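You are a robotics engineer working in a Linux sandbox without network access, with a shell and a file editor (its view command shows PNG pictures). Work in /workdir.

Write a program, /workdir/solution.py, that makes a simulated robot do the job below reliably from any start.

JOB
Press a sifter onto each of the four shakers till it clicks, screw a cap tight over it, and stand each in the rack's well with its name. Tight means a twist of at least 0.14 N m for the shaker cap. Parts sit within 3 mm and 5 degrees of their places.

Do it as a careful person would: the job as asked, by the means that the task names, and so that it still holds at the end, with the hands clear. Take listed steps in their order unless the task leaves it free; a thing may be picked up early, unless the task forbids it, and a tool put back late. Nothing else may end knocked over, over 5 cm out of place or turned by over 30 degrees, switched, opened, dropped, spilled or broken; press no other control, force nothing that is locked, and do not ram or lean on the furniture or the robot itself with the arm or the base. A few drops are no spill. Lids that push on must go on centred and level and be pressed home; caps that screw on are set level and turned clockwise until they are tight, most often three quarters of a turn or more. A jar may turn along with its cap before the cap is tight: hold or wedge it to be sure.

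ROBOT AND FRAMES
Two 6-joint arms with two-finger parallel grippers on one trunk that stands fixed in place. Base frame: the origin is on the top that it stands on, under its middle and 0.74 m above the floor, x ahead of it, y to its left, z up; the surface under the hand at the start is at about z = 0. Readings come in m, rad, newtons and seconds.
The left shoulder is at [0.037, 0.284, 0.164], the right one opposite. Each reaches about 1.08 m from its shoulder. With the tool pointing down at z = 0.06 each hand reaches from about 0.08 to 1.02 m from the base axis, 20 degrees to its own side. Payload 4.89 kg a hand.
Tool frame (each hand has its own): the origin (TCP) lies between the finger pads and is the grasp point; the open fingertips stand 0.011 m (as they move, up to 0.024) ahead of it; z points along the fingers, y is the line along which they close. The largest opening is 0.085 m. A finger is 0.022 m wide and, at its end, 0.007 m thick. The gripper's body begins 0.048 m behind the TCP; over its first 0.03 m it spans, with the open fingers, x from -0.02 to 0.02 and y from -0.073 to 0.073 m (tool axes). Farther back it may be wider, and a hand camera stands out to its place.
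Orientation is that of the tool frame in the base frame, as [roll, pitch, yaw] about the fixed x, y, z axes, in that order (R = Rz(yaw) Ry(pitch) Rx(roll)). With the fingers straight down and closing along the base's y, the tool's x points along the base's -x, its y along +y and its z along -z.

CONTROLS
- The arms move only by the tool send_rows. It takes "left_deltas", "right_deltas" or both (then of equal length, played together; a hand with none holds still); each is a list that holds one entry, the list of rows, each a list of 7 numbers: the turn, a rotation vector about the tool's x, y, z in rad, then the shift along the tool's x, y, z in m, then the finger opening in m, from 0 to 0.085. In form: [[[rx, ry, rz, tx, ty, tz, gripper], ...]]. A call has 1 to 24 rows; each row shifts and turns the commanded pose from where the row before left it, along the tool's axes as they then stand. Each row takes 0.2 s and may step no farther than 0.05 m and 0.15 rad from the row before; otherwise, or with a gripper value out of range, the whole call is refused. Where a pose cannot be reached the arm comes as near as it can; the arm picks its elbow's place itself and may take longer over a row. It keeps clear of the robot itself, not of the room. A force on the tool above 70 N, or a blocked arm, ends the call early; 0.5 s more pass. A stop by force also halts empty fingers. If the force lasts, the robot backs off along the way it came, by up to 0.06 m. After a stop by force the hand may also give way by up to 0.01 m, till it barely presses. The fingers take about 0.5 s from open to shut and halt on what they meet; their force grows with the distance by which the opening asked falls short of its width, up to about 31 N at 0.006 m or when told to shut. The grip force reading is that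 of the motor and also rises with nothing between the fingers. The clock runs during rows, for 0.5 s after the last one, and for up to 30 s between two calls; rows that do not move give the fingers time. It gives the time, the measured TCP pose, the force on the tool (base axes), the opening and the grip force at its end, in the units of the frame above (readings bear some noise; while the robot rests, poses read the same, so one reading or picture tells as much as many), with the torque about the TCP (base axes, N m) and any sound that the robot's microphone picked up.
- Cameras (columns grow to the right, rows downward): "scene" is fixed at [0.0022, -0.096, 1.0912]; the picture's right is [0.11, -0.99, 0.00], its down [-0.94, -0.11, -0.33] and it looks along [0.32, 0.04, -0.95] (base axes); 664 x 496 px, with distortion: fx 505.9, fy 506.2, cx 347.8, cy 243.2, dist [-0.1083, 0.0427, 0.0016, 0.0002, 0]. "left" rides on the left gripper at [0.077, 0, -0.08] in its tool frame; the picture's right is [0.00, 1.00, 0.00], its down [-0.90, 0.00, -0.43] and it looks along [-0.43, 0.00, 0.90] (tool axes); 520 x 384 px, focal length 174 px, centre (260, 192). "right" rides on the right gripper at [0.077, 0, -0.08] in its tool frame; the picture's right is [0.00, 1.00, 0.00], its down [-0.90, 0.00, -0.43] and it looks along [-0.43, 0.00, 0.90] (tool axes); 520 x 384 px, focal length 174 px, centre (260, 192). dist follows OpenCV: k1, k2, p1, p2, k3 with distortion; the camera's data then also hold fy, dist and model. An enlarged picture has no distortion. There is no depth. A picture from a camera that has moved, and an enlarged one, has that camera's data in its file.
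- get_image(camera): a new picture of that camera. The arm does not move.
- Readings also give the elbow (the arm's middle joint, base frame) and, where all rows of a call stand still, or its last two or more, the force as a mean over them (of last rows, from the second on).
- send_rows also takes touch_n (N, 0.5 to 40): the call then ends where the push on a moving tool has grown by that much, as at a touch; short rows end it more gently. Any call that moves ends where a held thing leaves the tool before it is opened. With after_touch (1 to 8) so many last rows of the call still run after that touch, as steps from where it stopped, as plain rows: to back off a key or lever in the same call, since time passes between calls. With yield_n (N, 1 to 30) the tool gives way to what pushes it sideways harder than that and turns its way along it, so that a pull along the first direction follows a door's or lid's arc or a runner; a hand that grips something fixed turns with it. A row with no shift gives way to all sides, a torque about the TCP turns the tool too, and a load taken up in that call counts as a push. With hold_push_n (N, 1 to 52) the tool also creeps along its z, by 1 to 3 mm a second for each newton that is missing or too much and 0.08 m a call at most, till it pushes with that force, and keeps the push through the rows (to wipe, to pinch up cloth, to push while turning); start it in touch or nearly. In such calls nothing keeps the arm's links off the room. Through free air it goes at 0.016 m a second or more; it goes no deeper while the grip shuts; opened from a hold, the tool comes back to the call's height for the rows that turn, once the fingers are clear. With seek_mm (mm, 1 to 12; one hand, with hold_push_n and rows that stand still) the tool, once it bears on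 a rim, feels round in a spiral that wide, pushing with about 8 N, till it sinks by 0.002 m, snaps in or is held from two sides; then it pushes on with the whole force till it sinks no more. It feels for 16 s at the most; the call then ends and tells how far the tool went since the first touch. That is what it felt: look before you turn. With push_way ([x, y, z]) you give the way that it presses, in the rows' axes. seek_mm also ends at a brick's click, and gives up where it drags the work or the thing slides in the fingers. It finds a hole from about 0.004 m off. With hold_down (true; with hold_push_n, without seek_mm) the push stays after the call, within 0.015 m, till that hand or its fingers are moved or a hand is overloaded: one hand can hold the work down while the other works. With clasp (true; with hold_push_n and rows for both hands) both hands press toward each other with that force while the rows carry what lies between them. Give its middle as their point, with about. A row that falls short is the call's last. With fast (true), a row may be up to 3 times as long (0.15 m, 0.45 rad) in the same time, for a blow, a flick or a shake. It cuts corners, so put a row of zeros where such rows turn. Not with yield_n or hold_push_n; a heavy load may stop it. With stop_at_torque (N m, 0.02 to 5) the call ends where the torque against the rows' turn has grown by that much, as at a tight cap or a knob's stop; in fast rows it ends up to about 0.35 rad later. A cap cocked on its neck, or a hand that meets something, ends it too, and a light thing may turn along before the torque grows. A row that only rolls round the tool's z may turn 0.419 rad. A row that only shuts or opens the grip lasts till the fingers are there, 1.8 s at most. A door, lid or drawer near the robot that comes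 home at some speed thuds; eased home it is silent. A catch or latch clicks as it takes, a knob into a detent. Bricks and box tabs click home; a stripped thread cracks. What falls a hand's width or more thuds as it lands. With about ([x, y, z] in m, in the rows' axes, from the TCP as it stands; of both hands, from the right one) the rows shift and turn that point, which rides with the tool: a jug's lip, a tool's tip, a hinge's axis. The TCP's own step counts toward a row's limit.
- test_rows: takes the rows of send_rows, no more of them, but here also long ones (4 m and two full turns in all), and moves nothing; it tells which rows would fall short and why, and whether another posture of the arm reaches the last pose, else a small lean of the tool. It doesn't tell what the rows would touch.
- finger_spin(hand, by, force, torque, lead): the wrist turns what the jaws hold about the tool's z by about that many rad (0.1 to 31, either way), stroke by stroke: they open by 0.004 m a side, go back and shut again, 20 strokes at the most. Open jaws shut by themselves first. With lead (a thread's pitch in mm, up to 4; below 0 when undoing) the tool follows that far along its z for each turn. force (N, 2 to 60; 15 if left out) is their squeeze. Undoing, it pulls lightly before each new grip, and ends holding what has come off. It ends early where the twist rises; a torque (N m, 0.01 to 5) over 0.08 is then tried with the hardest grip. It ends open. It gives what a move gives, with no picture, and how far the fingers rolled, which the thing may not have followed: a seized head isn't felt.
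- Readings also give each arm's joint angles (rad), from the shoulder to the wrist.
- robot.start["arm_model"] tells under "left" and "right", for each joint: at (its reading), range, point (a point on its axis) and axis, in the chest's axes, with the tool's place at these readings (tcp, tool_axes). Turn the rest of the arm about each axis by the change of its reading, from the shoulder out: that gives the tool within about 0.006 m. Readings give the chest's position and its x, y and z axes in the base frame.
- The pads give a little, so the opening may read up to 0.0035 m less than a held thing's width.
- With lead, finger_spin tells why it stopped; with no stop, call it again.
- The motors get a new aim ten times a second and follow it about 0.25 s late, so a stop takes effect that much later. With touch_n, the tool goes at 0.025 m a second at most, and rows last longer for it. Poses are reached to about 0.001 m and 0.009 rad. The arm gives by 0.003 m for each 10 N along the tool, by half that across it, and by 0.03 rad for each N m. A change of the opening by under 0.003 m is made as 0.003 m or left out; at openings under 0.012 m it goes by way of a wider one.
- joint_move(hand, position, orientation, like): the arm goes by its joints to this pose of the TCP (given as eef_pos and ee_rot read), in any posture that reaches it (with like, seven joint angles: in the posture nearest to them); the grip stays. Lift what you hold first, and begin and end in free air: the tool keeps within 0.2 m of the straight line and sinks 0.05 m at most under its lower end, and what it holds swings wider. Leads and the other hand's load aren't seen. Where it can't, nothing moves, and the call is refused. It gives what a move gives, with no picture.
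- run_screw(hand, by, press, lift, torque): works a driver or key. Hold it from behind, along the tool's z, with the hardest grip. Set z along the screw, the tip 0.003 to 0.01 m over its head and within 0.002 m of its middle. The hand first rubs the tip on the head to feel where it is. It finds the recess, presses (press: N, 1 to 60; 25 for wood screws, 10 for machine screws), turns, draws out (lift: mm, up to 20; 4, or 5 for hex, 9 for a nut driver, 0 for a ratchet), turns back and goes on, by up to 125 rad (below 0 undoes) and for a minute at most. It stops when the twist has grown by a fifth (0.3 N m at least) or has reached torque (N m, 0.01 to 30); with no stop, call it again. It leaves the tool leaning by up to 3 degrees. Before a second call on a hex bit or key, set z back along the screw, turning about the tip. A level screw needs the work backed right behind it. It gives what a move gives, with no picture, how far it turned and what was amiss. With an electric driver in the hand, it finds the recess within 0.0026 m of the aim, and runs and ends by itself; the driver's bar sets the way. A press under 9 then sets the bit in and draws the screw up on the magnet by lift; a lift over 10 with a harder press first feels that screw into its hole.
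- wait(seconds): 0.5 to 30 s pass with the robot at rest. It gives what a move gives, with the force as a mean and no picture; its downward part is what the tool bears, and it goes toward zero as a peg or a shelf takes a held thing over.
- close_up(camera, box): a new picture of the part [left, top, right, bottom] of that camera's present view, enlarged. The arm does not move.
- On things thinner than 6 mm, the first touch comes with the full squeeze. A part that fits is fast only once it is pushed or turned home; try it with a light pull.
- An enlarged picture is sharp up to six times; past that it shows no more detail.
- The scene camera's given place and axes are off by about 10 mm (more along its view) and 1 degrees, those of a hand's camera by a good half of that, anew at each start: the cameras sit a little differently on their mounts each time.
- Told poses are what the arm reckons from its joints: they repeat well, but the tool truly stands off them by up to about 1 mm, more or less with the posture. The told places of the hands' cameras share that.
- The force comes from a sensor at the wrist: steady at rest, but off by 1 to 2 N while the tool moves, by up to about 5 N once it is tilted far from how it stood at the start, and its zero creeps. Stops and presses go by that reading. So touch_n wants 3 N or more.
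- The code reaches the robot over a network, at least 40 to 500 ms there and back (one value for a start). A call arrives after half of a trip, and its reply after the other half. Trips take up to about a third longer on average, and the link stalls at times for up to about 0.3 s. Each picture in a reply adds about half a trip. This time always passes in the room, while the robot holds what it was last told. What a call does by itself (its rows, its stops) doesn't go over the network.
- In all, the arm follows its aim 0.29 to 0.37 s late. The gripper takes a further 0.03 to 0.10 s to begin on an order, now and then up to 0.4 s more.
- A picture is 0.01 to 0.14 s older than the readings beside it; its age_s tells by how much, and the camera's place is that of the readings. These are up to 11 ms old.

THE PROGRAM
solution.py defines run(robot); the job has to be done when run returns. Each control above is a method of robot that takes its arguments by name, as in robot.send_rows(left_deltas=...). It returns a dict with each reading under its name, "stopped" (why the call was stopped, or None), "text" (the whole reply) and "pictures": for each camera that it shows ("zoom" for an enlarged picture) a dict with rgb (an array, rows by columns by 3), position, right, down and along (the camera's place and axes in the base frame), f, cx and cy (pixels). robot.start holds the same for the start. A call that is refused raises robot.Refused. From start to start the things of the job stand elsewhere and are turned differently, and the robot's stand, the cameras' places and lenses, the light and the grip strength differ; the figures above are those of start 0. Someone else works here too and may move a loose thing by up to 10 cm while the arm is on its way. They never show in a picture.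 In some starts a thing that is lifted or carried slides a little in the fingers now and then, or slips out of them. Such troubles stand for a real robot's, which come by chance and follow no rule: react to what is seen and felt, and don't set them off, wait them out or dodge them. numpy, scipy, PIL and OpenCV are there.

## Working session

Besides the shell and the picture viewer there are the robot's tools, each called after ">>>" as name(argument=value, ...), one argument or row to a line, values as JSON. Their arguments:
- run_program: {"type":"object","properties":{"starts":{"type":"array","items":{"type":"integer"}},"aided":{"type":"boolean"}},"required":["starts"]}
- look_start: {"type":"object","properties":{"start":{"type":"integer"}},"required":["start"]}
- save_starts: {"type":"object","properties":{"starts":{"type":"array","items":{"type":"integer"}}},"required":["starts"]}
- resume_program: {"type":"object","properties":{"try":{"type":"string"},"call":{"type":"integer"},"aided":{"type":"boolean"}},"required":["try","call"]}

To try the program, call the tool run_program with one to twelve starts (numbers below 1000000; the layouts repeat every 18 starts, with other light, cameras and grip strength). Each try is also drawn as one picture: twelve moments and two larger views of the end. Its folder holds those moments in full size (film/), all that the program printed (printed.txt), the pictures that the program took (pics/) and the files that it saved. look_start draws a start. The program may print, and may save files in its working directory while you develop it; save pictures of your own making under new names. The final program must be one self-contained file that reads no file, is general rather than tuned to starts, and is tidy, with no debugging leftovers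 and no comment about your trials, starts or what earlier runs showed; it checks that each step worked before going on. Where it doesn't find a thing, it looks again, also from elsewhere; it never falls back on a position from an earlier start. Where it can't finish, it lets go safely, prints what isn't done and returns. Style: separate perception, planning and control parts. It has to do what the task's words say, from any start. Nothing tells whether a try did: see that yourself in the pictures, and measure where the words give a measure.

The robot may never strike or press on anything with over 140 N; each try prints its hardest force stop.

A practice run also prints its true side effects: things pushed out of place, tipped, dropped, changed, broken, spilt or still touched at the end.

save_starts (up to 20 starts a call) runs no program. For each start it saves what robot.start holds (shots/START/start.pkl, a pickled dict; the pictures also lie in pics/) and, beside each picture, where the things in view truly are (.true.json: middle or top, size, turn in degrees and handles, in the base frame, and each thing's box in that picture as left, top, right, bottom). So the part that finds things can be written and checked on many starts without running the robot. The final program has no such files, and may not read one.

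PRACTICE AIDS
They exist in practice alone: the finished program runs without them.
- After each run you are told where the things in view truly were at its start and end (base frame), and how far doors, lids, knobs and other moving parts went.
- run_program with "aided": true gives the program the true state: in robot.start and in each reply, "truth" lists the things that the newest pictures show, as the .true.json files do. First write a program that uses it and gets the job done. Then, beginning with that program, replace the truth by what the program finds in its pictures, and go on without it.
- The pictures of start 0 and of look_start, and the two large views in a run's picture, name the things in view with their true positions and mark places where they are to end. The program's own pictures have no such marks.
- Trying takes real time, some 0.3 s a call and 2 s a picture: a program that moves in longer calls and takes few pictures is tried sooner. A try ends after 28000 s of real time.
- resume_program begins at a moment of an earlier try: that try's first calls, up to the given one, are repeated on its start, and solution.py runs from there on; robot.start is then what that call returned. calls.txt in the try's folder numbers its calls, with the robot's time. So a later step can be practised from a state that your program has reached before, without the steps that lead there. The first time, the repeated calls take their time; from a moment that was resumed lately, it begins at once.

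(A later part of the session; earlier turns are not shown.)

```bash
cd /workdir && python3 -c "
from PIL import Image
a=Image.open('shots/0/pics/000_scene.png').crop((200,60,440,300)).resize((1440,1440),Image.LANCZOS); a.save('view/a.png')
"; cat shots/1/pics/000_scene.true.json
```

```text
{"time_s": 0.0, "things": [{"name": "shaker rack", "centre": [0.324, -0.051, 0.014], "size": [0.264, 0.092, 0.028], "yaw": -86.0, "tilt": 0, "foot_top_z": [0.0, 0.028], "box": [281, 208, 387, 263]}, {"name": "salt shaker", "centre": [0.195, -0.258, 0.05], "size": [0.044, 0.044, 0.08], "yaw": -114.0, "tilt": 0, "foot_top_z": [0.01, 0.09], "box": [412, 262, 430, 283]}, {"name": "pepper shaker", "centre": [0.189, 0.33, 0.022], "size": [0.044, 0.044, 0.08], "yaw": -107.0, "tilt": 90, "foot_top_z": [-0.009, 0.053], "box": [182, 289, 204, 323]}, {"name": "garlic shaker", "centre": [0.201, -0.117, 0.04], "size": [0.044, 0.044, 0.08], "yaw": -147.0, "tilt": 0, "foot_top_z": [0.0, 0.08], "box": [358, 268, 376, 288]}, {"name": "cayenne shaker", "centre": [0.326, 0.475, 0.022], "size": [0.044, 0.044, 0.08], "yaw": -19.0, "tilt": 90, "foot_top_z": [-0.007, 0.051], "box": [118, 250, 151, 271]}, {"name": "shaker cap", "centre": [0.401, -0.279, 0.022], "size": [0.045, 0.045, 0.023], "yaw": 12.0, "tilt": 0, "foot_top_z": [0.01, 0.033], "box": [408, 187, 426, 206]}, {"name": "sifter", "centre": [0.327, 0.159, 0.015], "size": [0.038, 0.038, 0.01], "yaw": 29.0, "tilt": 0, "foot_top_z": [0.01, 0.02], "box": [247, 237, 262, 252]}, {"name": "shaker cap", "centre": [0.454, -0.012, 0.012], "size": [0.045, 0.045, 0.023], "yaw": 142.0, "tilt": 0, "foot_top_z": [0.0, 0.023], "box": [306, 181, 323, 200]}, {"name": "sifter", "centre": [0.594, -0.34, 0.005], "size": [0.038, 0.038, 0.01], "yaw": 72.0, "tilt": 0,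 "foot_top_z": [0.0, 0.01], "box": [419, 123, 433, 137]}, {"name": "shaker cap", "centre": [0.313, -0.254, 0.022], "size": [0.045, 0.045, 0.023], "yaw": 146.0, "tilt": 0, "foot_top_z": [0.01, 0.033], "box": [404, 220, 421, 239]}, {"name": "sifter", "centre": [0.189, 0.141, 0.005], "size": [0.038, 0.038, 0.01], "yaw": 53.0, "tilt": 0, "foot_top_z": [0.0, 0.01], "box": [259, 289, 274, 304]}, {"name": "shaker cap", "centre": [0.202, 0.232, 0.017], "size": [0.045, 0.045, 0.023], "yaw": -32.0, "tilt": 16, "foot_top_z": [-0.001, 0.036], "box": [220, 286, 240, 305]}, {"name": "leaflet", "centre": [0.611, -0.056, 0.133], "size": [0.42, 0.193, 0.265], "yaw": -90.0, "tilt": 0, "foot_top_z": [0.0, 0.265], "box": [234, 55, 407, 178]}, {"name": "green board", "centre": [0.388, 0.27, 0.005], "size": [0.25, 0.3, 0.01], "yaw": -108.0, "tilt": 0, "foot_top_z": [0.0, 0.01], "box": [154, 168, 269, 292]}, {"name": "green board", "centre": [0.329, -0.356, 0.005], "size": [0.25, 0.3, 0.01], "yaw": -82.0, "tilt": 0, "foot_top_z": [0.0, 0.01], "box": [388, 157, 488, 286]}]}
```

View /workdir/runs/002_start1/pics/000_scene.png

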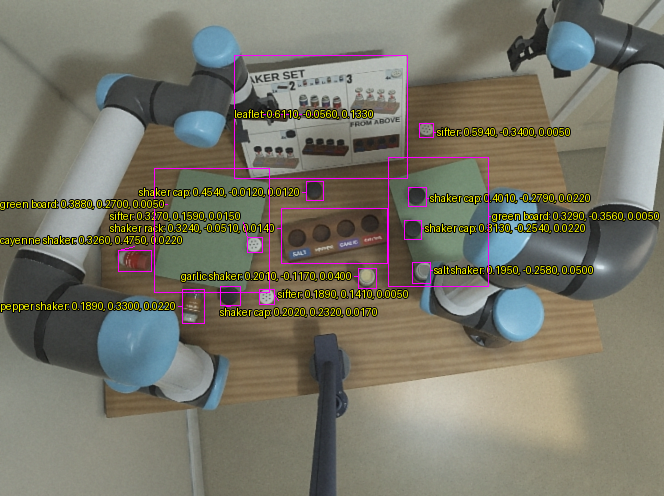

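```bash
cd /workdir && mkdir -p dev && cat > dev/base.py <<'EOF'
import numpy as np, math
from scipy.spatial.transform import Rotation as Rot

def down(yaw=0.0):
    return Rot.from_euler('z', yaw).as_matrix() @ np.diag([-1.,1.,-1.])

class Arm:
    def __init__(s, robot, side, st):
        s.r, s.side, s.st = robot, side, st
        s.p = np.array(st['last'][side+'_eef_pos']); s.R = Rot.from_euler('xyz', st['last'][side+'_ee_rot']).as_matrix(); s.g = 0.085
    def meas(s):
        l = s.st['last']
        return np.array(l[s.side+'_eef_pos']), Rot.from_euler('xyz', l[s.side+'_ee_rot']).as_matrix()
    def rows(s, p, R, g, step=0.045, turn=0.14, n=None):
        p0, R0 = s.meas()
        rv = Rot.from_matrix(R0.T@R).as_rotvec()
        n = n or max(1, math.ceil(np.linalg.norm(p-p0)/step), math.ceil(np.linalg.norm(rv)/turn))
        rows=[]; Rc=R0
        for i in range(n):
            rows.append(list(rv/n)+list(Rc.T@(p-p0)/n)+[g]); Rc=Rc@Rot.from_rotvec(rv/n).as_matrix()
        return [[float(x) for x in r] for r in rows]
    def send(s, rows, **kw):
        for i in range(0,len(rows),24):
            o = s.r.send_rows(**{s.side+'_deltas':[rows[i:i+24]]}, **kw); s.st['last']=o
            if o['stopped']: break
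        return o
    def go(s, p, R=None, g=None, step=0.045, n=None, **kw):
        p=np.array(p,float); R = s.meas()[1] if R is None else R
        if g is not None: s.g=g
        o = s.send(s.rows(p,R,s.g,step,n=n), **kw)
        pm,Rm=s.meas()
        print(s.side,'go',p.round(4),'err',((pm-p)*1000).round(1),'rot',np.degrees(Rot.from_matrix(R.T@Rm).as_rotvec()).round(2),'F',o[s.side+'_ft_force'],'gap',o[s.side+'_finger_gap'],o['stopped'],'t',o['time_s'])
        return o
    def grip(s,g):
        s.g=g
        o=s.send([[0,0,0,0,0,0,g]])
        print(s.side,'grip',g,'gap',o[s.side+'_finger_gap'],o[s.side+'_gripper_force'],'F',o[s.side+'_ft_force'])
        return o
EOF
cat dev/base.py > solution.py; cat >> solution.py <<'EOF'
def run(robot):
    st={'last':robot.start}
    L,R=Arm(robot,'left',st),Arm(robot,'right',st)
    o=robot.close_up(camera='scene',box=[200,60,430,230]); print(o['text']); print(o.keys(), {k:(v if k!='rgb' else v.shape) for k,v in o['pictures']['zoom'].items()})
    robot.close_up(camera='scene',box=[240,220,380,325])
    o=R.go([0.42,-0.25,0.33],down()); print(o['text'], o.keys(), o['pictures'].keys())
    o=R.go([0.33,-0.25,0.25],down()); 
    o=robot.get_image(camera='right'); print(o['text'])
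    R.go([0.255,-0.169,0.14],down())
    o=robot.get_image(camera='right')
    o=robot.close_up(camera='right',box=[195,130,325,226]); print(o['text'])
    R.go([0.198,-0.054,0.14],down())
    R.go([0.198,-0.054,0.05],down())
    o=robot.get_image(camera='right')
    o=robot.close_up(camera='right',box=[195,160,325,256])
    R.go([0.198,-0.054,0.2],down())
    R.go([0.31,0.0,0.2],down())
    o=robot.get_image(camera='right')
    o=robot.close_up(camera='right',box=[160,100,420,292])
    R.go([0.27,-0.405,0.2],down())
    R.go([0.27,-0.405,0.07],down())
    o=robot.close_up(camera='right',box=[195,160,325,256])
    o=robot.wait(seconds=0.5); print(o['text'])
EOF
```

```text
(no output)
```

>>> run_program(
  starts=[0],
  aided=true,
)

```text
start 0: the program ran to its end; ended at 18 s after 20 calls; force stops 0; side effects: none; picture: runs/003_start0/film.png
truly, at the start (base frame, m): shaker rack middle [0.314, 0.03, 0.014], turned -88.0 degrees; salt shaker middle [0.452, -0.231, 0.05], turned 118.0 degrees; pepper shaker middle [0.125, 0.095, 0.04], turned -64.0 degrees; garlic shaker middle [0.255, -0.169, 0.05], turned 84.0 degrees; sifter middle [0.433, -0.356, 0.015], turned 116.0 degrees; shaker cap middle [0.27, -0.405, 0.022], turned 106.0 degrees; sifter middle [0.198, -0.054, 0.005], turned 135.0 degrees; shaker cap middle [0.198, 0.282, 0.022], turned 30.0 degrees; sifter middle [0.214, 0.077, 0.005], turned -118.0 degrees; shaker cap middle [0.135, -0.21, 0.016], turned -64.0 degrees; sifter middle [0.441, 0.388, 0.015], turned 45.0 degrees; shaker cap middle [0.227, 0.375, 0.022], turned -51.0 degrees; leaflet middle [0.555, 0.04, 0.133], turned -90.0 degrees; green board middle [0.322, -0.274, 0.005], turned -80.0 degrees
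truly, at the end (base frame, m): shaker rack middle [0.314, 0.03, 0.014], turned -88.0 degrees; salt shaker middle [0.452, -0.231, 0.05], turned 118.0 degrees; pepper shaker middle [0.125, 0.095, 0.04], turned -64.0 degrees; garlic shaker middle [0.255, -0.169, 0.05], turned 84.0 degrees; sifter middle [0.433, -0.356, 0.015], turned 116.0 degrees; shaker cap middle [0.27, -0.405, 0.022], turned 106.0 degrees; sifter middle [0.198, -0.054, 0.005], turned 135.0 degrees; shaker cap middle [0.198, 0.282, 0.022], turned 30.0 degrees; sifter middle [0.214, 0.077, 0.005], turned -118.0 degrees; shaker cap middle [0.135, -0.21, 0.016], turned -64.0 degrees; sifter middle [0.441, 0.388, 0.015], turned 45.0 degrees; shaker cap middle [0.227, 0.375, 0.022], turned -51.0 degrees; green board middle [0.322, -0.274, 0.005], turned -80.0 degrees; leaflet middle [0.555, 0.04, 0.133], turned -90.0 degrees
angles: [0.098, -0.283, 0.0, 1.855, 1.576, 1.573, 0.098]
right_elbow: [-0.0581, -0.425, 0.572]
right joints allow a turn about the tool's z of: [2.967, -3.142]
chest position: [0.0001, 0.0, 0.1641]
chest axes: [[1.0, -0.0001, 0.0], [0.0001, 1.0, 0.0], [0.0, 0.0, 1.0]] dict_keys(['stopped', 'text', 'time_s', 'left_eef_pos', 'left_ee_rot', 'left_ft_force', 'left_wrist_torque', 'left_finger_gap', 'left_gripper_force', 'left_joint angles', 'left_elbow', 'right_eef_pos', 'right_ee_rot', 'right_ft_force', 'right_wrist_torque', 'right_finger_gap', 'right_gripper_force', 'right_joint angles', 'right_elbow', "right joints allow a turn about the tool's z of", 'chest position', 'chest axes', 'truth', 'pictures']) dict_keys([])
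right go [ 0.33 -0.25  0.25] err [0.2 0.1 1.1] rot [-0.03  0.   -0.02] F [-0.2, -0.5, 0.5] gap 0.0851 None t 3.5
taken
right go [ 0.255 -0.169  0.14 ] err [-0.7  0.3  0.5] rot [0.09 0.34 0.09] F [0.0, -0.2, 0.2] gap 0.0851 None t 5.3
4.00 times; it has an f, cx and cy of its own
right go [ 0.198 -0.054  0.14 ] err [ 0.1 -0.4 -0.6] rot [ 0.21 -0.29  0.09] F [-0.5, -0.5, -0.1] gap 0.0851 None t 7.2
right go [ 0.198 -0.054  0.05 ] err [-0.6  0.8 -0.1] rot [-0.03  0.29  0.09] F [-0.2, 0.1, -0.4] gap 0.0851 None t 8.4
right go [ 0.198 -0.054  0.2  ] err [ 0.  -1.  -0.1] rot [-0.21  0.17  0.09] F [-0.2, -0.3, -0.4] gap 0.0851 None t 10.5
right go [0.31 0.   0.2 ] err [-0.1  1.3  0.3] rot [-0.02 -0.06 -0.38] F [-0.5, -0.5, 0.2] gap 0.0851 None t 12.0
right go [ 0.27  -0.405  0.2  ] err [-1.4 -0.1  0.1] rot [-0.26  0.   -0.02] F [0.3, -0.8, 0.1] gap 0.0851 None t 15.3
right go [ 0.27  -0.405  0.07 ] err [ 0.2 -0.6  0.2] rot [0.21 0.   0.03] F [-0.2, -0.7, 0.3] gap 0.0851 None t 16.9
time_s: 18.2
left_eef_pos: [0.64, 0.1872, 0.2787]
left_ee_rot: [3.141, 0.0, 3.141]
left_ft_force: [0.0, 0.3, 0.3]
left_mean force: [-0.25, 0.26, 0.2]
left_wrist_torque: [-0.04, 0.0, 0.0]
left_finger_gap: 0.0851
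left_gripper_force: 0.2
left_joint angles: [0.166, 0.29, 0.0, 1.41, 1.7, 1.571, 0.166]
left_elbow: [0.1789, 0.393, 0.5709]
right_eef_pos: [0.2701, -0.4055, 0.0699]
right_ee_rot: [-3.134, 0.002, 3.141]
right_ft_force: [-0.1, -0.7, 0.5]
right_mean force: [-0.07, -0.63, 0.51]
right_wrist_torque: [0.1, -0.02, 0.0]
right_finger_gap: 0.0851
right_gripper_force: 0.1
right_joint angles: [-0.614, -0.777, 0.0, 2.756, 1.984, 1.574, -0.613]
right_elbow: [-0.179, -0.243, 0.4671]
chest position: [0.0001, 0.0, 0.1641]
chest axes: [[1.0, 0.0, 0.0], [0.0, 1.0, 0.0], [0.0, 0.0, 1.0]]
```

```bash
cd /workdir && ls -R runs/003_start0 | head -60; head -c 2500 runs/003_start0/printed.txt; cat runs/003_start0/calls.txt
```

```text
runs/003_start0:
calls.txt
film
film.png
pics
printed.txt
solution.py

runs/003_start0/film:
00_0s.png
01_0s.png
02_5s.png
03_5s.png
04_5s.png
05_11s.png
06_11s.png
07_17s.png
08_17s.png
09_17s.png
10_18s.png
11_18s.png

runs/003_start0/pics:
000_left.json
000_left.png
000_right.json
000_right.png
000_scene.json
000_scene.png
001_zoom.json
001_zoom.png
002_zoom.json
002_zoom.png
005_right.json
005_right.png
008_right.json
008_right.png
009_zoom.json
009_zoom.png
012_right.json
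012_right.png
013_zoom.json
013_zoom.png
017_right.json
017_right.png
018_zoom.json
018_zoom.png
022_zoom.json
022_zoom.png
2.82 times; it has an f, cx and cy of its own
dict_keys(['stopped', 'text', '2.82 times; it has an f, cx and cy of its own', 'truth', 'pictures']) {'position': array([ 0.0022, -0.096 ,  1.0912]), 'right': array([ 0.1121, -0.9937,  0.    ]), 'down': array([-0.9392, -0.106 , -0.3266]), 'along': array([ 0.3245,  0.0366, -0.9452]), 'f': 1429.1, 'cx': 427.6, 'cy': 532.7, 'age_s': 0.084, 'rgb': (498, 664, 3)}
right go [ 0.42 -0.25  0.33] err [-0.3 -0.5 -0.1] rot [ 0.09 -0.23 -0.02] F [0.5, -1.3, 0.1] gap 0.0851 None t 2.1
time_s: 2.1
left_eef_pos: [0.64, 0.1873, 0.2787]
left_ee_rot: [3.141, 0.0, 3.141]
left_ft_force: [-0.3, 0.4, 0.2]
left_wrist_torque: [-0.06, -0.05, 0.0]
left_finger_gap: 0.0851
left_gripper_force: 0.1
left_joint angles: [0.166, 0.29, 0.0, 1.41, 1.7, 1.571, 0.166]
left_elbow: [0.1789, 0.393, 0.5709]
right_eef_pos: [0.4197, -0.2505, 0.3299]
right_ee_rot: [-3.14, 0.004, 3.142]
right_ft_force: [0.5, -1.3, 0.1]
right_wrist_torque: [0.18, 0.06, -0.02]
right_finger_gap: 0.0851
right_gripper_force: 0.0
right_joint angles: [0.098, -0.283, 0.0, 1.855, 1.576, 1.573, 0.098]
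right_elbow: [-0.0581, -0.425, 0.572]
right joints allow a turn about the tool's z of: [2.967, -3.142]
chest position: [0.0001, 0.0, 0.1641]
chest axes: [[1.0, -0.0001, 0.0], [0.0001, 1.0, 0.0], [0.0, 0.0, 1.0]] dict_keys(['stopped', 'text', 'time_s', 'left_eef_pos', 'left_ee_rot', 'left_ft_force', 'left_wrist_torque', 'left_finger_gap', 'left_gripper_force', 'left_joint angles', 'left_elbow', 'right_eef_pos', 'right_ee_rot', 'right_ft_force', 'right_wrist_torque', 'right_finger_gap', 'right_gripper_force', 'right_joint angles', 'right_elbow', "right joints allow a turn about the tool's z of", 'chest position', 'chest axes', 'truth', 'pictures']) dict_keys([])
right go [ 0.33 -0.25  0.25] err [0.2 0.1 1.1] rot [-0.03  0.   -0.02] F [-0.2, -0.5, 0.5] gap 0.0851 None t 3.5
taken
right go [ 0.255 -0.169  0.14 ] err [-0.7  0.3  0.5] rot [0.09 0.34 0.09] F [0.0, -0.2, 0.2] gap 0.0851 None t 5.3
4.00 times; it has an f, cx and cy of its own
right go [ 0.198 -0.054  0.14 ] err [ 0.1 -0.4 -0.6] rot [ 0.21 -0.29  0.09] F [-0.5, -0.5, -0.1] gap 0.0851 None t 7.2
right go [ 0.198 -0.054  0.05 ] err [-0.6  0.8 -0.1] rot [-0.03  0.29  0.09] F [-0.2, 0.1, -0.4] gap 0.0851 None t 8.4
right go [ 0.198 -0.054  0.2  ] err [ 0.  -1.  -0.1] rot [-0.21  0.17  0.09] F [-0.2, -0.3, -0.4] gap 0.0851 None t 10.5
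right go [0.31 0.   0.2 ] err [-0.1  1.3  0.3] rot [-0.02 -0.06 -0.38] F [-0.5, -0.5, 0.2] gap 0.0851 0.1 s close_up
2 0.3 s close_up
3 2.1 s send_rows
4 3.5 s send_rows
5 3.6 s get_image
6 5.3 s send_rows
7 5.5 s get_image
8 5.7 s close_up
9 7.2 s send_rows
10 8.4 s send_rows
11 8.6 s get_image
12 8.8 s close_up
13 10.5 s send_rows
14 12.0 s send_rows
15 12.1 s get_image
16 12.3 s close_up
17 15.3 s send_rows
18 16.9 s send_rows
19 17.0 s close_up
20 18.2 s wait
```

```bash
cd /workdir && cat > dev/mont.py <<'EOF'
import sys, os
from PIL import Image, ImageDraw
def mont(files, out, cols=3, w=520):
    ims=[Image.open(f).convert('RGB') for f in files]
    ims=[a.resize((w,int(a.height*w/a.width)),Image.LANCZOS) for a in ims]
    h=max(a.height for a in ims); rows=(len(ims)+cols-1)//cols
    m=Image.new('RGB',(w*min(cols,len(ims)),h*rows))
    for i,a in enumerate(ims):
        ImageDraw.Draw(a).text((4,4),os.path.basename(files[i]),fill=(255,0,255))
        m.paste(a,(w*(i%cols),h*(i//cols)))
    m.save(out)
if __name__=='__main__':
    mont(sys.argv[3:], 'view/a.png', int(sys.argv[1]), int(sys.argv[2]))
EOF
P=runs/003_start0/pics; python3 dev/mont.py 3 520 $P/005_right.png $P/008_right.png $P/009_zoom.png $P/012_right.png $P/013_zoom.png $P/017_right.png $P/018_zoom.png $P/022_zoom.png $P/002_zoom.png
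```

```text
(no output)
```

View /workdir/view/a.png

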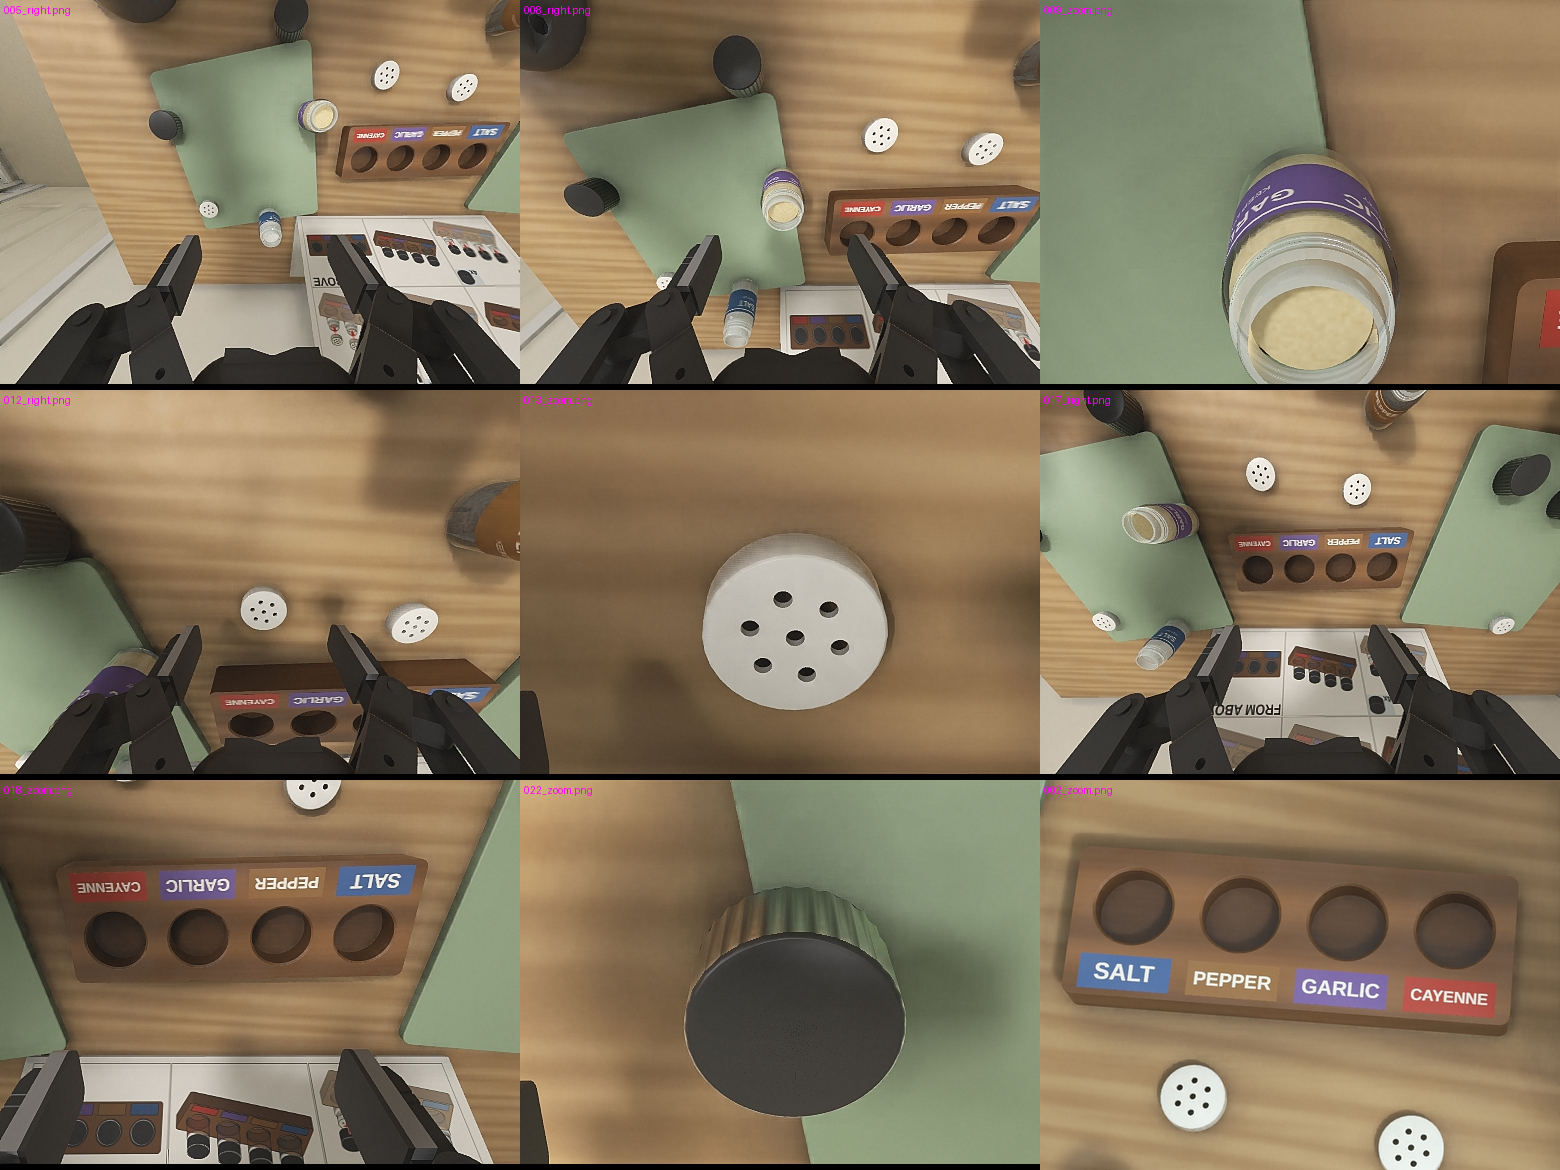

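View /workdir/runs/003_start0/pics/001_zoom.png

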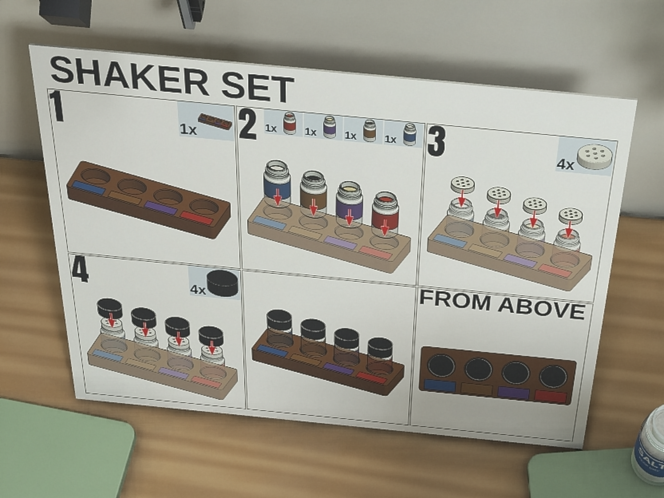

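```bash
cd /workdir && python3 -c "
import pickle
for s in range(18):
    st=pickle.load(open(f'shots/{s}/start.pkl','rb'))
    for c in ('left','right'):
        p=st['pictures'][c]
        import numpy as np
        from scipy.spatial.transform import Rotation as Rot
        R=Rot.from_euler('xyz',st[c+'_ee_rot']).as_matrix()
        print(s,c,p['rgb'].shape,p['f'],p['cx'],p['cy'],p.get('dist'),(R.T@(p['position']-st[c+'_eef_pos'])).round(4),(R.T@p['along']).round(3),(R.T@p['right']).round(3))
" | awk 'NR%3==0'
cat dev/base.py > solution.py; cat >> solution.py <<'EOF'
def show(o,tag=''):
    t=[l for l in o['text'].split('\n') if not any(l.startswith(k) for k in ('left_','chest','right_joint','right_elbow','right joints'))]
    print('   ',tag,' | '.join(t), '| stopped:',o['stopped'])
def truth(robot,near):
    o=robot.get_image(camera='scene')
    o2=robot.get_image(camera='right')
    d={(t['name'],tuple(t['centre'])):t for t in o['truth']+o2['truth']}
    for t in d.values():
        if np.hypot(t['centre'][0]-near[0],t['centre'][1]-near[1])<0.06: print('      T',{k:v for k,v in t.items() if k not in('box','size')})
def run(robot):
    st={'last':robot.start}
    L,R=Arm(robot,'left',st),Arm(robot,'right',st)
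    S=np.array([0.255,-0.169])
    R.go([0.42,-0.25,0.33],down())
    R.go([0.198,-0.054,0.2],down(),g=0.06)
    R.go([0.198,-0.054,0.06],down())
    R.go([0.198,-0.054,0.025],down())
    R.grip(0.0)
    robot.close_up(camera='right',box=[195,190,325,286])
    R.go([0.198,-0.054,0.14],down())
    R.go([*S,0.14],down())
    R.go([*S,0.125],down())
    truth(robot,S)
    robot.close_up(camera='right',box=[195,190,325,286])
    o=R.go([*S,0.10],down(),touch_n=4); show(o,'touch')
    truth(robot,S)
    o=R.send([[0,0,0,0,0,0,0]]*10,hold_push_n=15); show(o,'push15')
    truth(robot,S)
    o=R.send([[0,0,0,0,0,0,0]]*10,hold_push_n=30); show(o,'push30')
    truth(robot,S)
    R.grip(0.06)
    R.go([*S,0.15],down())
    robot.close_up(camera='right',box=[195,160,325,256])
    C=[0.27,-0.405]
    R.go([*C,0.15],down(),g=0.07)
    R.go([*C,0.038],down())
    R.grip(0.0)
    R.go([*C,0.15],down())
    R.go([*S,0.15],down())
    R.go([*S,0.125],down())
    truth(robot,S)
    robot.close_up(camera='right',box=[195,170,325,266])
    o=R.go([*S,0.09],down(),touch_n=4); show(o,'touch')
    truth(robot,S)
    for i in range(6):
        o=R.send([[0,0,0.15,0,0,0,0]]*3+[[0,0,0,0,0,0,0]]*2,hold_push_n=10); show(o,'turn')
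        truth(robot,S)
EOF
```

```text
1 left (384, 520, 3) 173.7 260.0 192.0 None [ 0.077  -0.     -0.0804] [-0.431 -0.001  0.902] [-0.     1.     0.001]
2 right (384, 520, 3) 173.7 260.0 192.0 None [ 0.0771 -0.0007 -0.0799] [-0.429  0.     0.904] [0.001 1.    0.   ]
4 left (384, 520, 3) 173.7 260.0 192.0 None [ 0.0768  0.0002 -0.0801] [-0.431  0.001  0.903] [-0.     1.    -0.001]
5 right (384, 520, 3) 173.7 260.0 192.0 None [ 0.0769  0.0005 -0.0798] [-0.431 -0.001  0.902] [-0.002  1.    -0.   ]
7 left (384, 520, 3) 173.7 260.0 192.0 None [ 0.077  -0.0001 -0.0802] [-0.429  0.     0.903] [ 0.  1. -0.]
8 right (384, 520, 3) 173.7 260.0 192.0 None [ 0.0774  0.0002 -0.0799] [-0.428  0.     0.904] [ 0.  1. -0.]
10 left (384, 520, 3) 173.7 260.0 192.0 None [ 0.0767 -0.     -0.0802] [-0.431 -0.002  0.903] [-0.001  1.     0.002]
11 right (384, 520, 3) 173.7 260.0 192.0 None [ 0.0767 -0.0005 -0.08  ] [-0.428  0.     0.904] [ 0.  1. -0.]
13 left (384, 520, 3) 173.7 260.0 192.0 None [ 0.0766 -0.0001 -0.0804] [-0.429 -0.001  0.903] [0.001 1.    0.001]
14 right (384, 520, 3) 173.7 260.0 192.0 None [ 0.0773  0.0004 -0.0799] [-0.431  0.     0.902] [0.001 1.    0.   ]
16 left (384, 520, 3) 173.7 260.0 192.0 None [ 0.0769  0.0002 -0.0801] [-0.431  0.002  0.902] [ 0.     1.    -0.002]
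17 right (384, 520, 3) 173.7 260.0 192.0 None [ 0.0774  0.0001 -0.0798] [-0.431 -0.     0.902] [-0.002  1.    -0.   ]
```

>>> run_program(
  starts=[0],
  aided=true,
)

```text
start 0: the program ran to its end; ended at 51 s after 54 calls; force stops 0; side effects: shaker pepper sifter is still touched; picture: runs/004_start0/film.png
truly, at the start (base frame, m): shaker rack middle [0.314, 0.03, 0.014], turned -88.0 degrees; salt shaker middle [0.452, -0.231, 0.05], turned 118.0 degrees; pepper shaker middle [0.125, 0.095, 0.04], turned -64.0 degrees; garlic shaker middle [0.255, -0.169, 0.05], turned 84.0 degrees; sifter middle [0.433, -0.356, 0.015], turned 116.0 degrees; shaker cap middle [0.27, -0.405, 0.022], turned 106.0 degrees; sifter middle [0.198, -0.054, 0.005], turned 135.0 degrees; shaker cap middle [0.198, 0.282, 0.022], turned 30.0 degrees; sifter middle [0.214, 0.077, 0.005], turned -118.0 degrees; shaker cap middle [0.135, -0.21, 0.016], turned -64.0 degrees; sifter middle [0.441, 0.388, 0.015], turned 45.0 degrees; shaker cap middle [0.227, 0.375, 0.022], turned -51.0 degrees; leaflet middle [0.555, 0.04, 0.133], turned -90.0 degrees; green board middle [0.322, -0.274, 0.005], turned -80.0 degrees
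truly, at the end (base frame, m): shaker rack middle [0.314, 0.03, 0.014], turned -88.0 degrees; salt shaker middle [0.452, -0.231, 0.05], turned 118.0 degrees; pepper shaker middle [0.125, 0.095, 0.04], turned -64.0 degrees; garlic shaker middle [0.254, -0.169, 0.05], turned 43.0 degrees; sifter middle [0.433, -0.356, 0.015], turned 116.0 degrees; shaker cap middle [0.27, -0.405, 0.022], turned 106.0 degrees; sifter middle [0.254, -0.169, 0.087], turned 72.0 degrees; shaker cap middle [0.198, 0.282, 0.022], turned 30.0 degrees; sifter middle [0.214, 0.077, 0.005], turned -118.0 degrees; shaker cap middle [0.135, -0.21, 0.016], turned -64.0 degrees; sifter middle [0.441, 0.388, 0.015], turned 45.0 degrees; shaker cap middle [0.227, 0.375, 0.022], turned -51.0 degrees; green board middle [0.322, -0.274, 0.005], turned -80.0 degrees; leaflet middle [0.555, 0.04, 0.133], turned -90.0 degrees
.01] | right_finger_gap: 0.0 | right_gripper_force: 20.6 | stopped: None
      T {'name': 'garlic shaker', 'centre': [0.256, -0.169, 0.05], 'yaw': 70.0, 'tilt': 0, 'foot_top_z': [0.01, 0.09]}
      T {'name': 'sifter', 'centre': [0.256, -0.169, 0.087], 'yaw': 114.0, 'tilt': 0, 'foot_top_z': [0.082, 0.092]}
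    turn time_s: 43.7 | right_eef_pos: [0.2563, -0.1688, 0.1164] | right_ee_rot: [3.136, -0.002, 1.789] | right_ft_force: [0.3, -1.2, 9.5] | right_mean force: [0.55, -1.05, 9.78] | right_wrist_torque: [0.07, -0.11, 0.02] | right_finger_gap: 0.0 | right_gripper_force: 21.2 | stopped: None
      T {'name': 'garlic shaker', 'centre': [0.256, -0.17, 0.05], 'yaw': 64.0, 'tilt': 0, 'foot_top_z': [0.01, 0.09]}
      T {'name': 'sifter', 'centre': [0.256, -0.17, 0.087], 'yaw': 104.0, 'tilt': 0, 'foot_top_z': [0.082, 0.092]}
    turn time_s: 46.0 | right_eef_pos: [0.2563, -0.1686, 0.1165] | right_ee_rot: [3.142, -0.005, 1.34] | right_ft_force: [0.9, 0.0, 8.2] | right_mean force: [0.4, 0.5, 9.67] | right_wrist_torque: [-0.02, -0.04, 0.02] | right_finger_gap: 0.0 | right_gripper_force: 20.9 | stopped: None
      T {'name': 'garlic shaker', 'centre': [0.255, -0.17, 0.05], 'yaw': 58.0, 'tilt': 0, 'foot_top_z': [0.01, 0.09]}
      T {'name': 'sifter', 'centre': [0.255, -0.17, 0.087], 'yaw': 94.0, 'tilt': 0, 'foot_top_z': [0.082, 0.092]}
    turn time_s: 48.3 | right_eef_pos: [0.2562, -0.1688, 0.1165] | right_ee_rot: [3.142, -0.005, 0.893] | right_ft_force: [0.3, -0.3, 8.6] | right_mean force: [0.25, -0.18, 9.36] | right_wrist_torque: [-0.08, -0.12, 0.01] | right_finger_gap: 0.0 | right_gripper_force: 21.3 | stopped: None
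      T {'name': 'garlic shaker', 'centre': [0.254, -0.17, 0.05], 'yaw': 50.0, 'tilt': 0, 'foot_top_z': [0.01, 0.09]}
      T {'name': 'sifter', 'centre': [0.254, -0.169, 0.087], 'yaw': 82.0, 'tilt': 0, 'foot_top_z': [0.082, 0.092]}
    turn time_s: 50.2 | right_eef_pos: [0.2565, -0.1693, 0.1164] | right_ee_rot: [-3.138, -0.005, 0.55] | right_ft_force: [0.7, -0.9, 7.9] | right_wrist_torque: [0.13, -0.1, 0.03] | right_finger_gap: 0.0 | right_gripper_force: 21.2 | right hand out of reach, approached as far as the arm can: row 3 (row 3: joint 6 at its end (1 is at the shoulder); short by 0.0 m and 0.105 rad) | stopped: None
      T {'name': 'garlic shaker', 'centre': [0.254, -0.169, 0.05], 'yaw': 43.0, 'tilt': 0, 'foot_top_z': [0.01, 0.09]}
      T {'name': 'sifter', 'centre': [0.254, -0.169, 0.087], 'yaw': 72.0, 'tilt': 0, 'foot_top_z': [0.082, 0.092]}
```

```bash
cd /workdir && head -50 runs/004_start0/printed.txt | cut -c1-420; ls runs/004_start0/pics | grep zoom.png
```

```text
right go [ 0.42 -0.25  0.33] err [-0.3 -0.4  0.3] rot [ 0.09 -0.23 -0.02] F [-0.1, -1.2, -0.3] gap 0.0851 None t 1.6
right go [ 0.198 -0.054  0.2  ] err [-0.5 -0.1  0.8] rot [0.21 0.29 0.09] F [0.7, -0.8, 0.2] gap 0.0599 None t 4.0
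right go [ 0.198 -0.054  0.06 ] err [0.6 1.3 0. ] rot [-0.21  0.23  0.09] F [-0.1, -0.1, 0.3] gap 0.0599 None t 5.7
right go [ 0.198 -0.054  0.025] err [ 0.  -0.4  0.3] rot [ 0.21 -0.   -0.02] F [-0.3, 0.7, 1.1] gap 0.0599 None t 6.7
right grip 0.0 gap 0.0381 31.2 F [-0.5, 0.7, 1.1]
right go [ 0.198 -0.054  0.14 ] err [-0.3  0.3 -0.6] rot [-0.09 -0.11  0.09] F [-0.1, -0.7, -1.0] gap 0.0381 None t 10.3
right go [ 0.255 -0.169  0.14 ] err [0.1 0.4 0.3] rot [-0.09 -0.11  0.09] F [-1.1, -0.6, -0.3] gap 0.0381 None t 11.7
right go [ 0.255 -0.169  0.125] err [ 0.2 -0.6  0.4] rot [-0.03 -0.11 -0.49] F [-0.3, -0.5, 0.2] gap 0.0381 None t 12.7
      T {'name': 'garlic shaker', 'centre': [0.255, -0.169, 0.05], 'yaw': 84.0, 'tilt': 0, 'foot_top_z': [0.01, 0.09]}
      T {'name': 'sifter', 'centre': [0.255, -0.17, 0.105], 'yaw': 136.0, 'tilt': 0, 'foot_top_z': [0.1, 0.11]}
right go [ 0.255 -0.169  0.1  ] err [0.8 0.2 8.8] rot [-0.03 -0.11  0.09] F [-0.2, -0.1, 1.4] gap 0.0381 stopped in row 1 (right hand): the force on the tool changed by as much as was asked; the commanded pose now lies on the row's line, as far along as the tool got t 15.2
    touch time_s: 15.2 | right_eef_pos: [0.2558, -0.1688, 0.1088] | right_ee_rot: [3.141, 0.002, 3.14] | right_ft_force: [-0.2, -0.1, 1.4] | right_wrist_torque: [0.03, -0.08, 0.0] | right_finger_gap: 0.0381 | right_gripper_force: 31.3 | stopped in row 1 (right hand): the force on the tool changed by as much as was asked; the commanded pose now lies on the row's line, as far along as the tool got | stopped: stopped in
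      T {'name': 'garlic shaker', 'centre': [0.255, -0.169, 0.05], 'yaw': 84.0, 'tilt': 0, 'foot_top_z': [0.01, 0.09]}
      T {'name': 'sifter', 'centre': [0.255, -0.169, 0.088], 'yaw': 135.0, 'tilt': 0, 'foot_top_z': [0.083, 0.094]}
    push15 time_s: 18.6 | right_eef_pos: [0.2558, -0.1683, 0.1086] | right_ee_rot: [-3.141, 0.005, 3.14] | right_ft_force: [-0.6, -1.4, 14.1] | right_mean force: [-1.11, -1.52, 13.44] | right_wrist_torque: [-0.01, -0.05, -0.01] | right_finger_gap: 0.0381 | right_gripper_force: 30.7 | stopped: None
      T {'name': 'garlic shaker', 'centre': [0.255, -0.169, 0.05], 'yaw': 84.0, 'tilt': 0, 'foot_top_z': [0.01, 0.09]}
      T {'name': 'sifter', 'centre': [0.256, -0.168, 0.088], 'yaw': 135.0, 'tilt': 0, 'foot_top_z': [0.083, 0.093]}
    push30 time_s: 21.9 | right_eef_pos: [0.2563, -0.1683, 0.094] | right_ee_rot: [-3.141, 0.005, -3.142] | right_ft_force: [-2.1, -2.1, 21.2] | right_mean force: [-1.71, -1.55, 20.08] | right_wrist_torque: [-0.1, -0.07, 0.05] | right_finger_gap: 0.0375 | right_gripper_force: 30.2 | heard: snap | stopped: None
      T {'name': 'garlic shaker', 'centre': [0.255, -0.169, 0.05], 'yaw': 84.0, 'tilt': 0, 'foot_top_z': [0.01, 0.09]}
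      T {'name': 'sifter', 'centre': [0.255, -0.169, 0.087], 'yaw': 135.0, 'tilt': 0, 'foot_top_z': [0.082, 0.092]}
      T {'name': 'garlic shaker', 'centre': [0.256, -0.169, 0.05], 'yaw': 84.0, 'tilt': 0, 'foot_top_z': [0.01, 0.09]}
      T {'name': 'sifter', 'centre': [0.255, -0.168, 0.087], 'yaw': 135.0, 'tilt': 0, 'foot_top_z': [0.082, 0.092]}
right grip 0.06 gap 0.0599 0.0 F [-0.6, 0.0, 1.2]
right go [ 0.255 -0.169  0.15 ] err [-1.5 -0.3 -6.9] rot [-0.02  0.11 -0.03] F [-0.8, -0.2, -0.6] gap 0.0599 None t 25.2
right go [ 0.27  -0.405  0.15 ] err [-0.1 -0.6  0.4] rot [-0.02  0.17 -0.03] F [-0.3, 0.3, -0.8] gap 0.07 None t 27.6
right go [ 0.27  -0.405  0.038] err [-0.4 -0.4 27.3] rot [ 0.09  0.17 -0.03] F [0.0, -1.2, -0.2] gap 0.07 None t 29.0
right grip 0.0 gap 0.0 24.9 F [-0.1, -1.5, -0.2]
right go [ 0.27  -0.405  0.15 ] err [ 0.6  1.  -1.4] rot [-0.09 -0.11 -0.02] F [-0.4, 0.3, -0.3] gap 0.0 None t 31.6
right go [ 0.255 -0.169  0.15 ] err [-0.5 -0.2  0.1] rot [0.26 0.   0.03] F [-0.5, -1.2, -0.8] gap 0.0 None t 33.7
right go [ 0.255 -0.169  0.125] err [0.4 0.2 0.8] rot [0.09 0.11 0.03] F [0.0, -0.2, 0.7] gap 0.0 None t 34.7
      T {'name': 'garlic shaker', 'centre': [0.256, -0.169, 0.05], 'yaw': 84.0, 'tilt': 0, 'foot_top_z': [0.01, 0.09]}
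      T {'name': 'sifter', 'centre': [0.256, -0.169, 0.087], 'yaw': 135.0, 'tilt': 0, 'foot_top_z': [0.082, 0.092]}
right go [ 0.255 -0.169  0.09 ] err [ 0.5  0.1 26.5] rot [0.09 0.11 0.03] F [-1.0, -0.5, 1.5] gap 0.0 stopped in row 1 (right hand): the force on the tool changed by as much as was asked; the commanded pose now lies on the row's line, as far along as the tool got t 36.9
    touch time_s: 36.9 | right_eef_pos: [0.2555, -0.1689, 0.1165] | right_ee_rot: [-3.14, -0.002, 3.141] | right_ft_force: [-1.0, -0.5, 1.5] | right_wrist_torque: [0.05, -0.09, 0.0] | right_finger_gap: 0.0 | right_gripper_force: 21.2 | stopped in row 1 (right hand): the force on the tool changed by as much as was asked; the commanded pose now lies on the row's line, as far along as the tool got | stopped: stopped in 
      T {'name': 'garlic shaker', 'centre': [0.256, -0.169, 0.05], 'yaw': 84.0, 'tilt': 0, 'foot_top_z': [0.01, 0.09]}
      T {'name': 'sifter', 'centre': [0.256, -0.169, 0.087], 'yaw': 135.0, 'tilt': 0, 'foot_top_z': [0.082, 0.092]}
    turn time_s: 39.2 | right_eef_pos: [0.2563, -0.1686, 0.1164] | right_ee_rot: [3.138, 0.004, 2.693] | right_ft_force: [-0.9, -1.3, 10.6] | right_mean force: [-0.56, -0.83, 9.9] | right_wrist_torque: [0.03, -0.15, 0.02] | right_finger_gap: 0.0 | right_gripper_force: 20.6 | stopped: None
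      T {'name': 'garlic shaker', 'centre': [0.256, -0.169, 0.05], 'yaw': 75.0, 'tilt': 0, 'foot_top_z': [0.01, 0.09]}
      T {'name': 'sifter', 'centre': [0.256, -0.169, 0.087], 'yaw': 124.0, 'tilt': 0, 'foot_top_z': [0.082, 0.092]}
    turn time_s: 41.5 | right_eef_pos: [0.2563, -0.1686, 0.1165] | right_ee_rot: [3.14, -0.002, 2.239] | right_ft_force: [-1.0, -0.9, 9.4] | right_mean force: [0.04, -0.31, 9.08] | right_wrist_torque: [-0.03, -0.04, 0.01] | right_finger_gap: 0.0 | right_gripper_force: 20.6 | stopped: None
      T {'name': 'garlic shaker', 'centre': [0.256, -0.169, 0.05], 'yaw': 70.0, 'tilt': 0, 'foot_top_z': [0.01, 0.09]}
      T {'name': 'sifter', 'centre': [0.256, -0.169, 0.087], 'yaw': 114.0, 'tilt': 0, 'foot_top_z': [0.082, 0.092]}
    turn time_s: 43.7 | right_eef_pos: [0.2563, -0.1688, 0.1164] | right_ee_rot: [3.136, -0.002, 1.789] | right_ft_force: [0.3, -1.2, 9.5] | right_mean force: [0.55, -1.05, 9.78] | right_wrist_torque: [0.07, -0.11, 0.02] | right_finger_gap: 0.0 | right_gripper_force: 21.2 | stopped: None
      T {'name': 'garlic shaker', 'centre': [0.256, -0.17, 0.05], 'yaw': 64.0, 'tilt': 0, 'foot_top_z': [0.01, 0.09]}
      T {'name': 'sifter', 'centre': [0.256, -0.17, 0.087], 'yaw': 104.0, 'tilt': 0, 'foot_top_z': [0.082, 0.092]}
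    turn time_s: 46.0 | right_eef_pos: [0.2563, -0.1686, 0.1165] | right_ee_rot: [3.142, -0.005, 1.34] | right_ft_force: [0.9, 0.0, 8.2] | right_mean force: [0.4, 0.5, 9.67] | right_wrist_torque: [-0.02, -0.04, 0.02] | right_finger_gap: 0.0 | right_gripper_force: 20.9 | stopped: None
      T {'name': 'garlic shaker', 'centre': [0.255, -0.17, 0.05], 'yaw': 58.0, 'tilt': 0, 'foot_top_z': [0.01, 0.09]}
      T {'name': 'sifter', 'centre': [0.255, -0.17, 0.087], 'yaw': 94.0, 'tilt': 0, 'foot_top_z': [0.082, 0.092]}
    turn time_s: 48.3 | right_eef_pos: [0.2562, -0.1688, 0.1165] | right_ee_rot: [3.142, -0.005, 0.893] | right_ft_force: [0.3, -0.3, 8.6] | right_mean force: [0.25, -0.18, 9.36] | right_wrist_torque: [-0.08, -0.12, 0.01] | right_finger_gap: 0.0 | right_gripper_force: 21.3 | stopped: None
      T {'name': 'garlic shaker', 'centre': [0.254, -0.17, 0.05], 'yaw': 50.0, 'tilt': 0, 'foot_top_z': [0.01, 0.09]}
007_zoom.png
014_zoom.png
026_zoom.png
037_zoom.png
```

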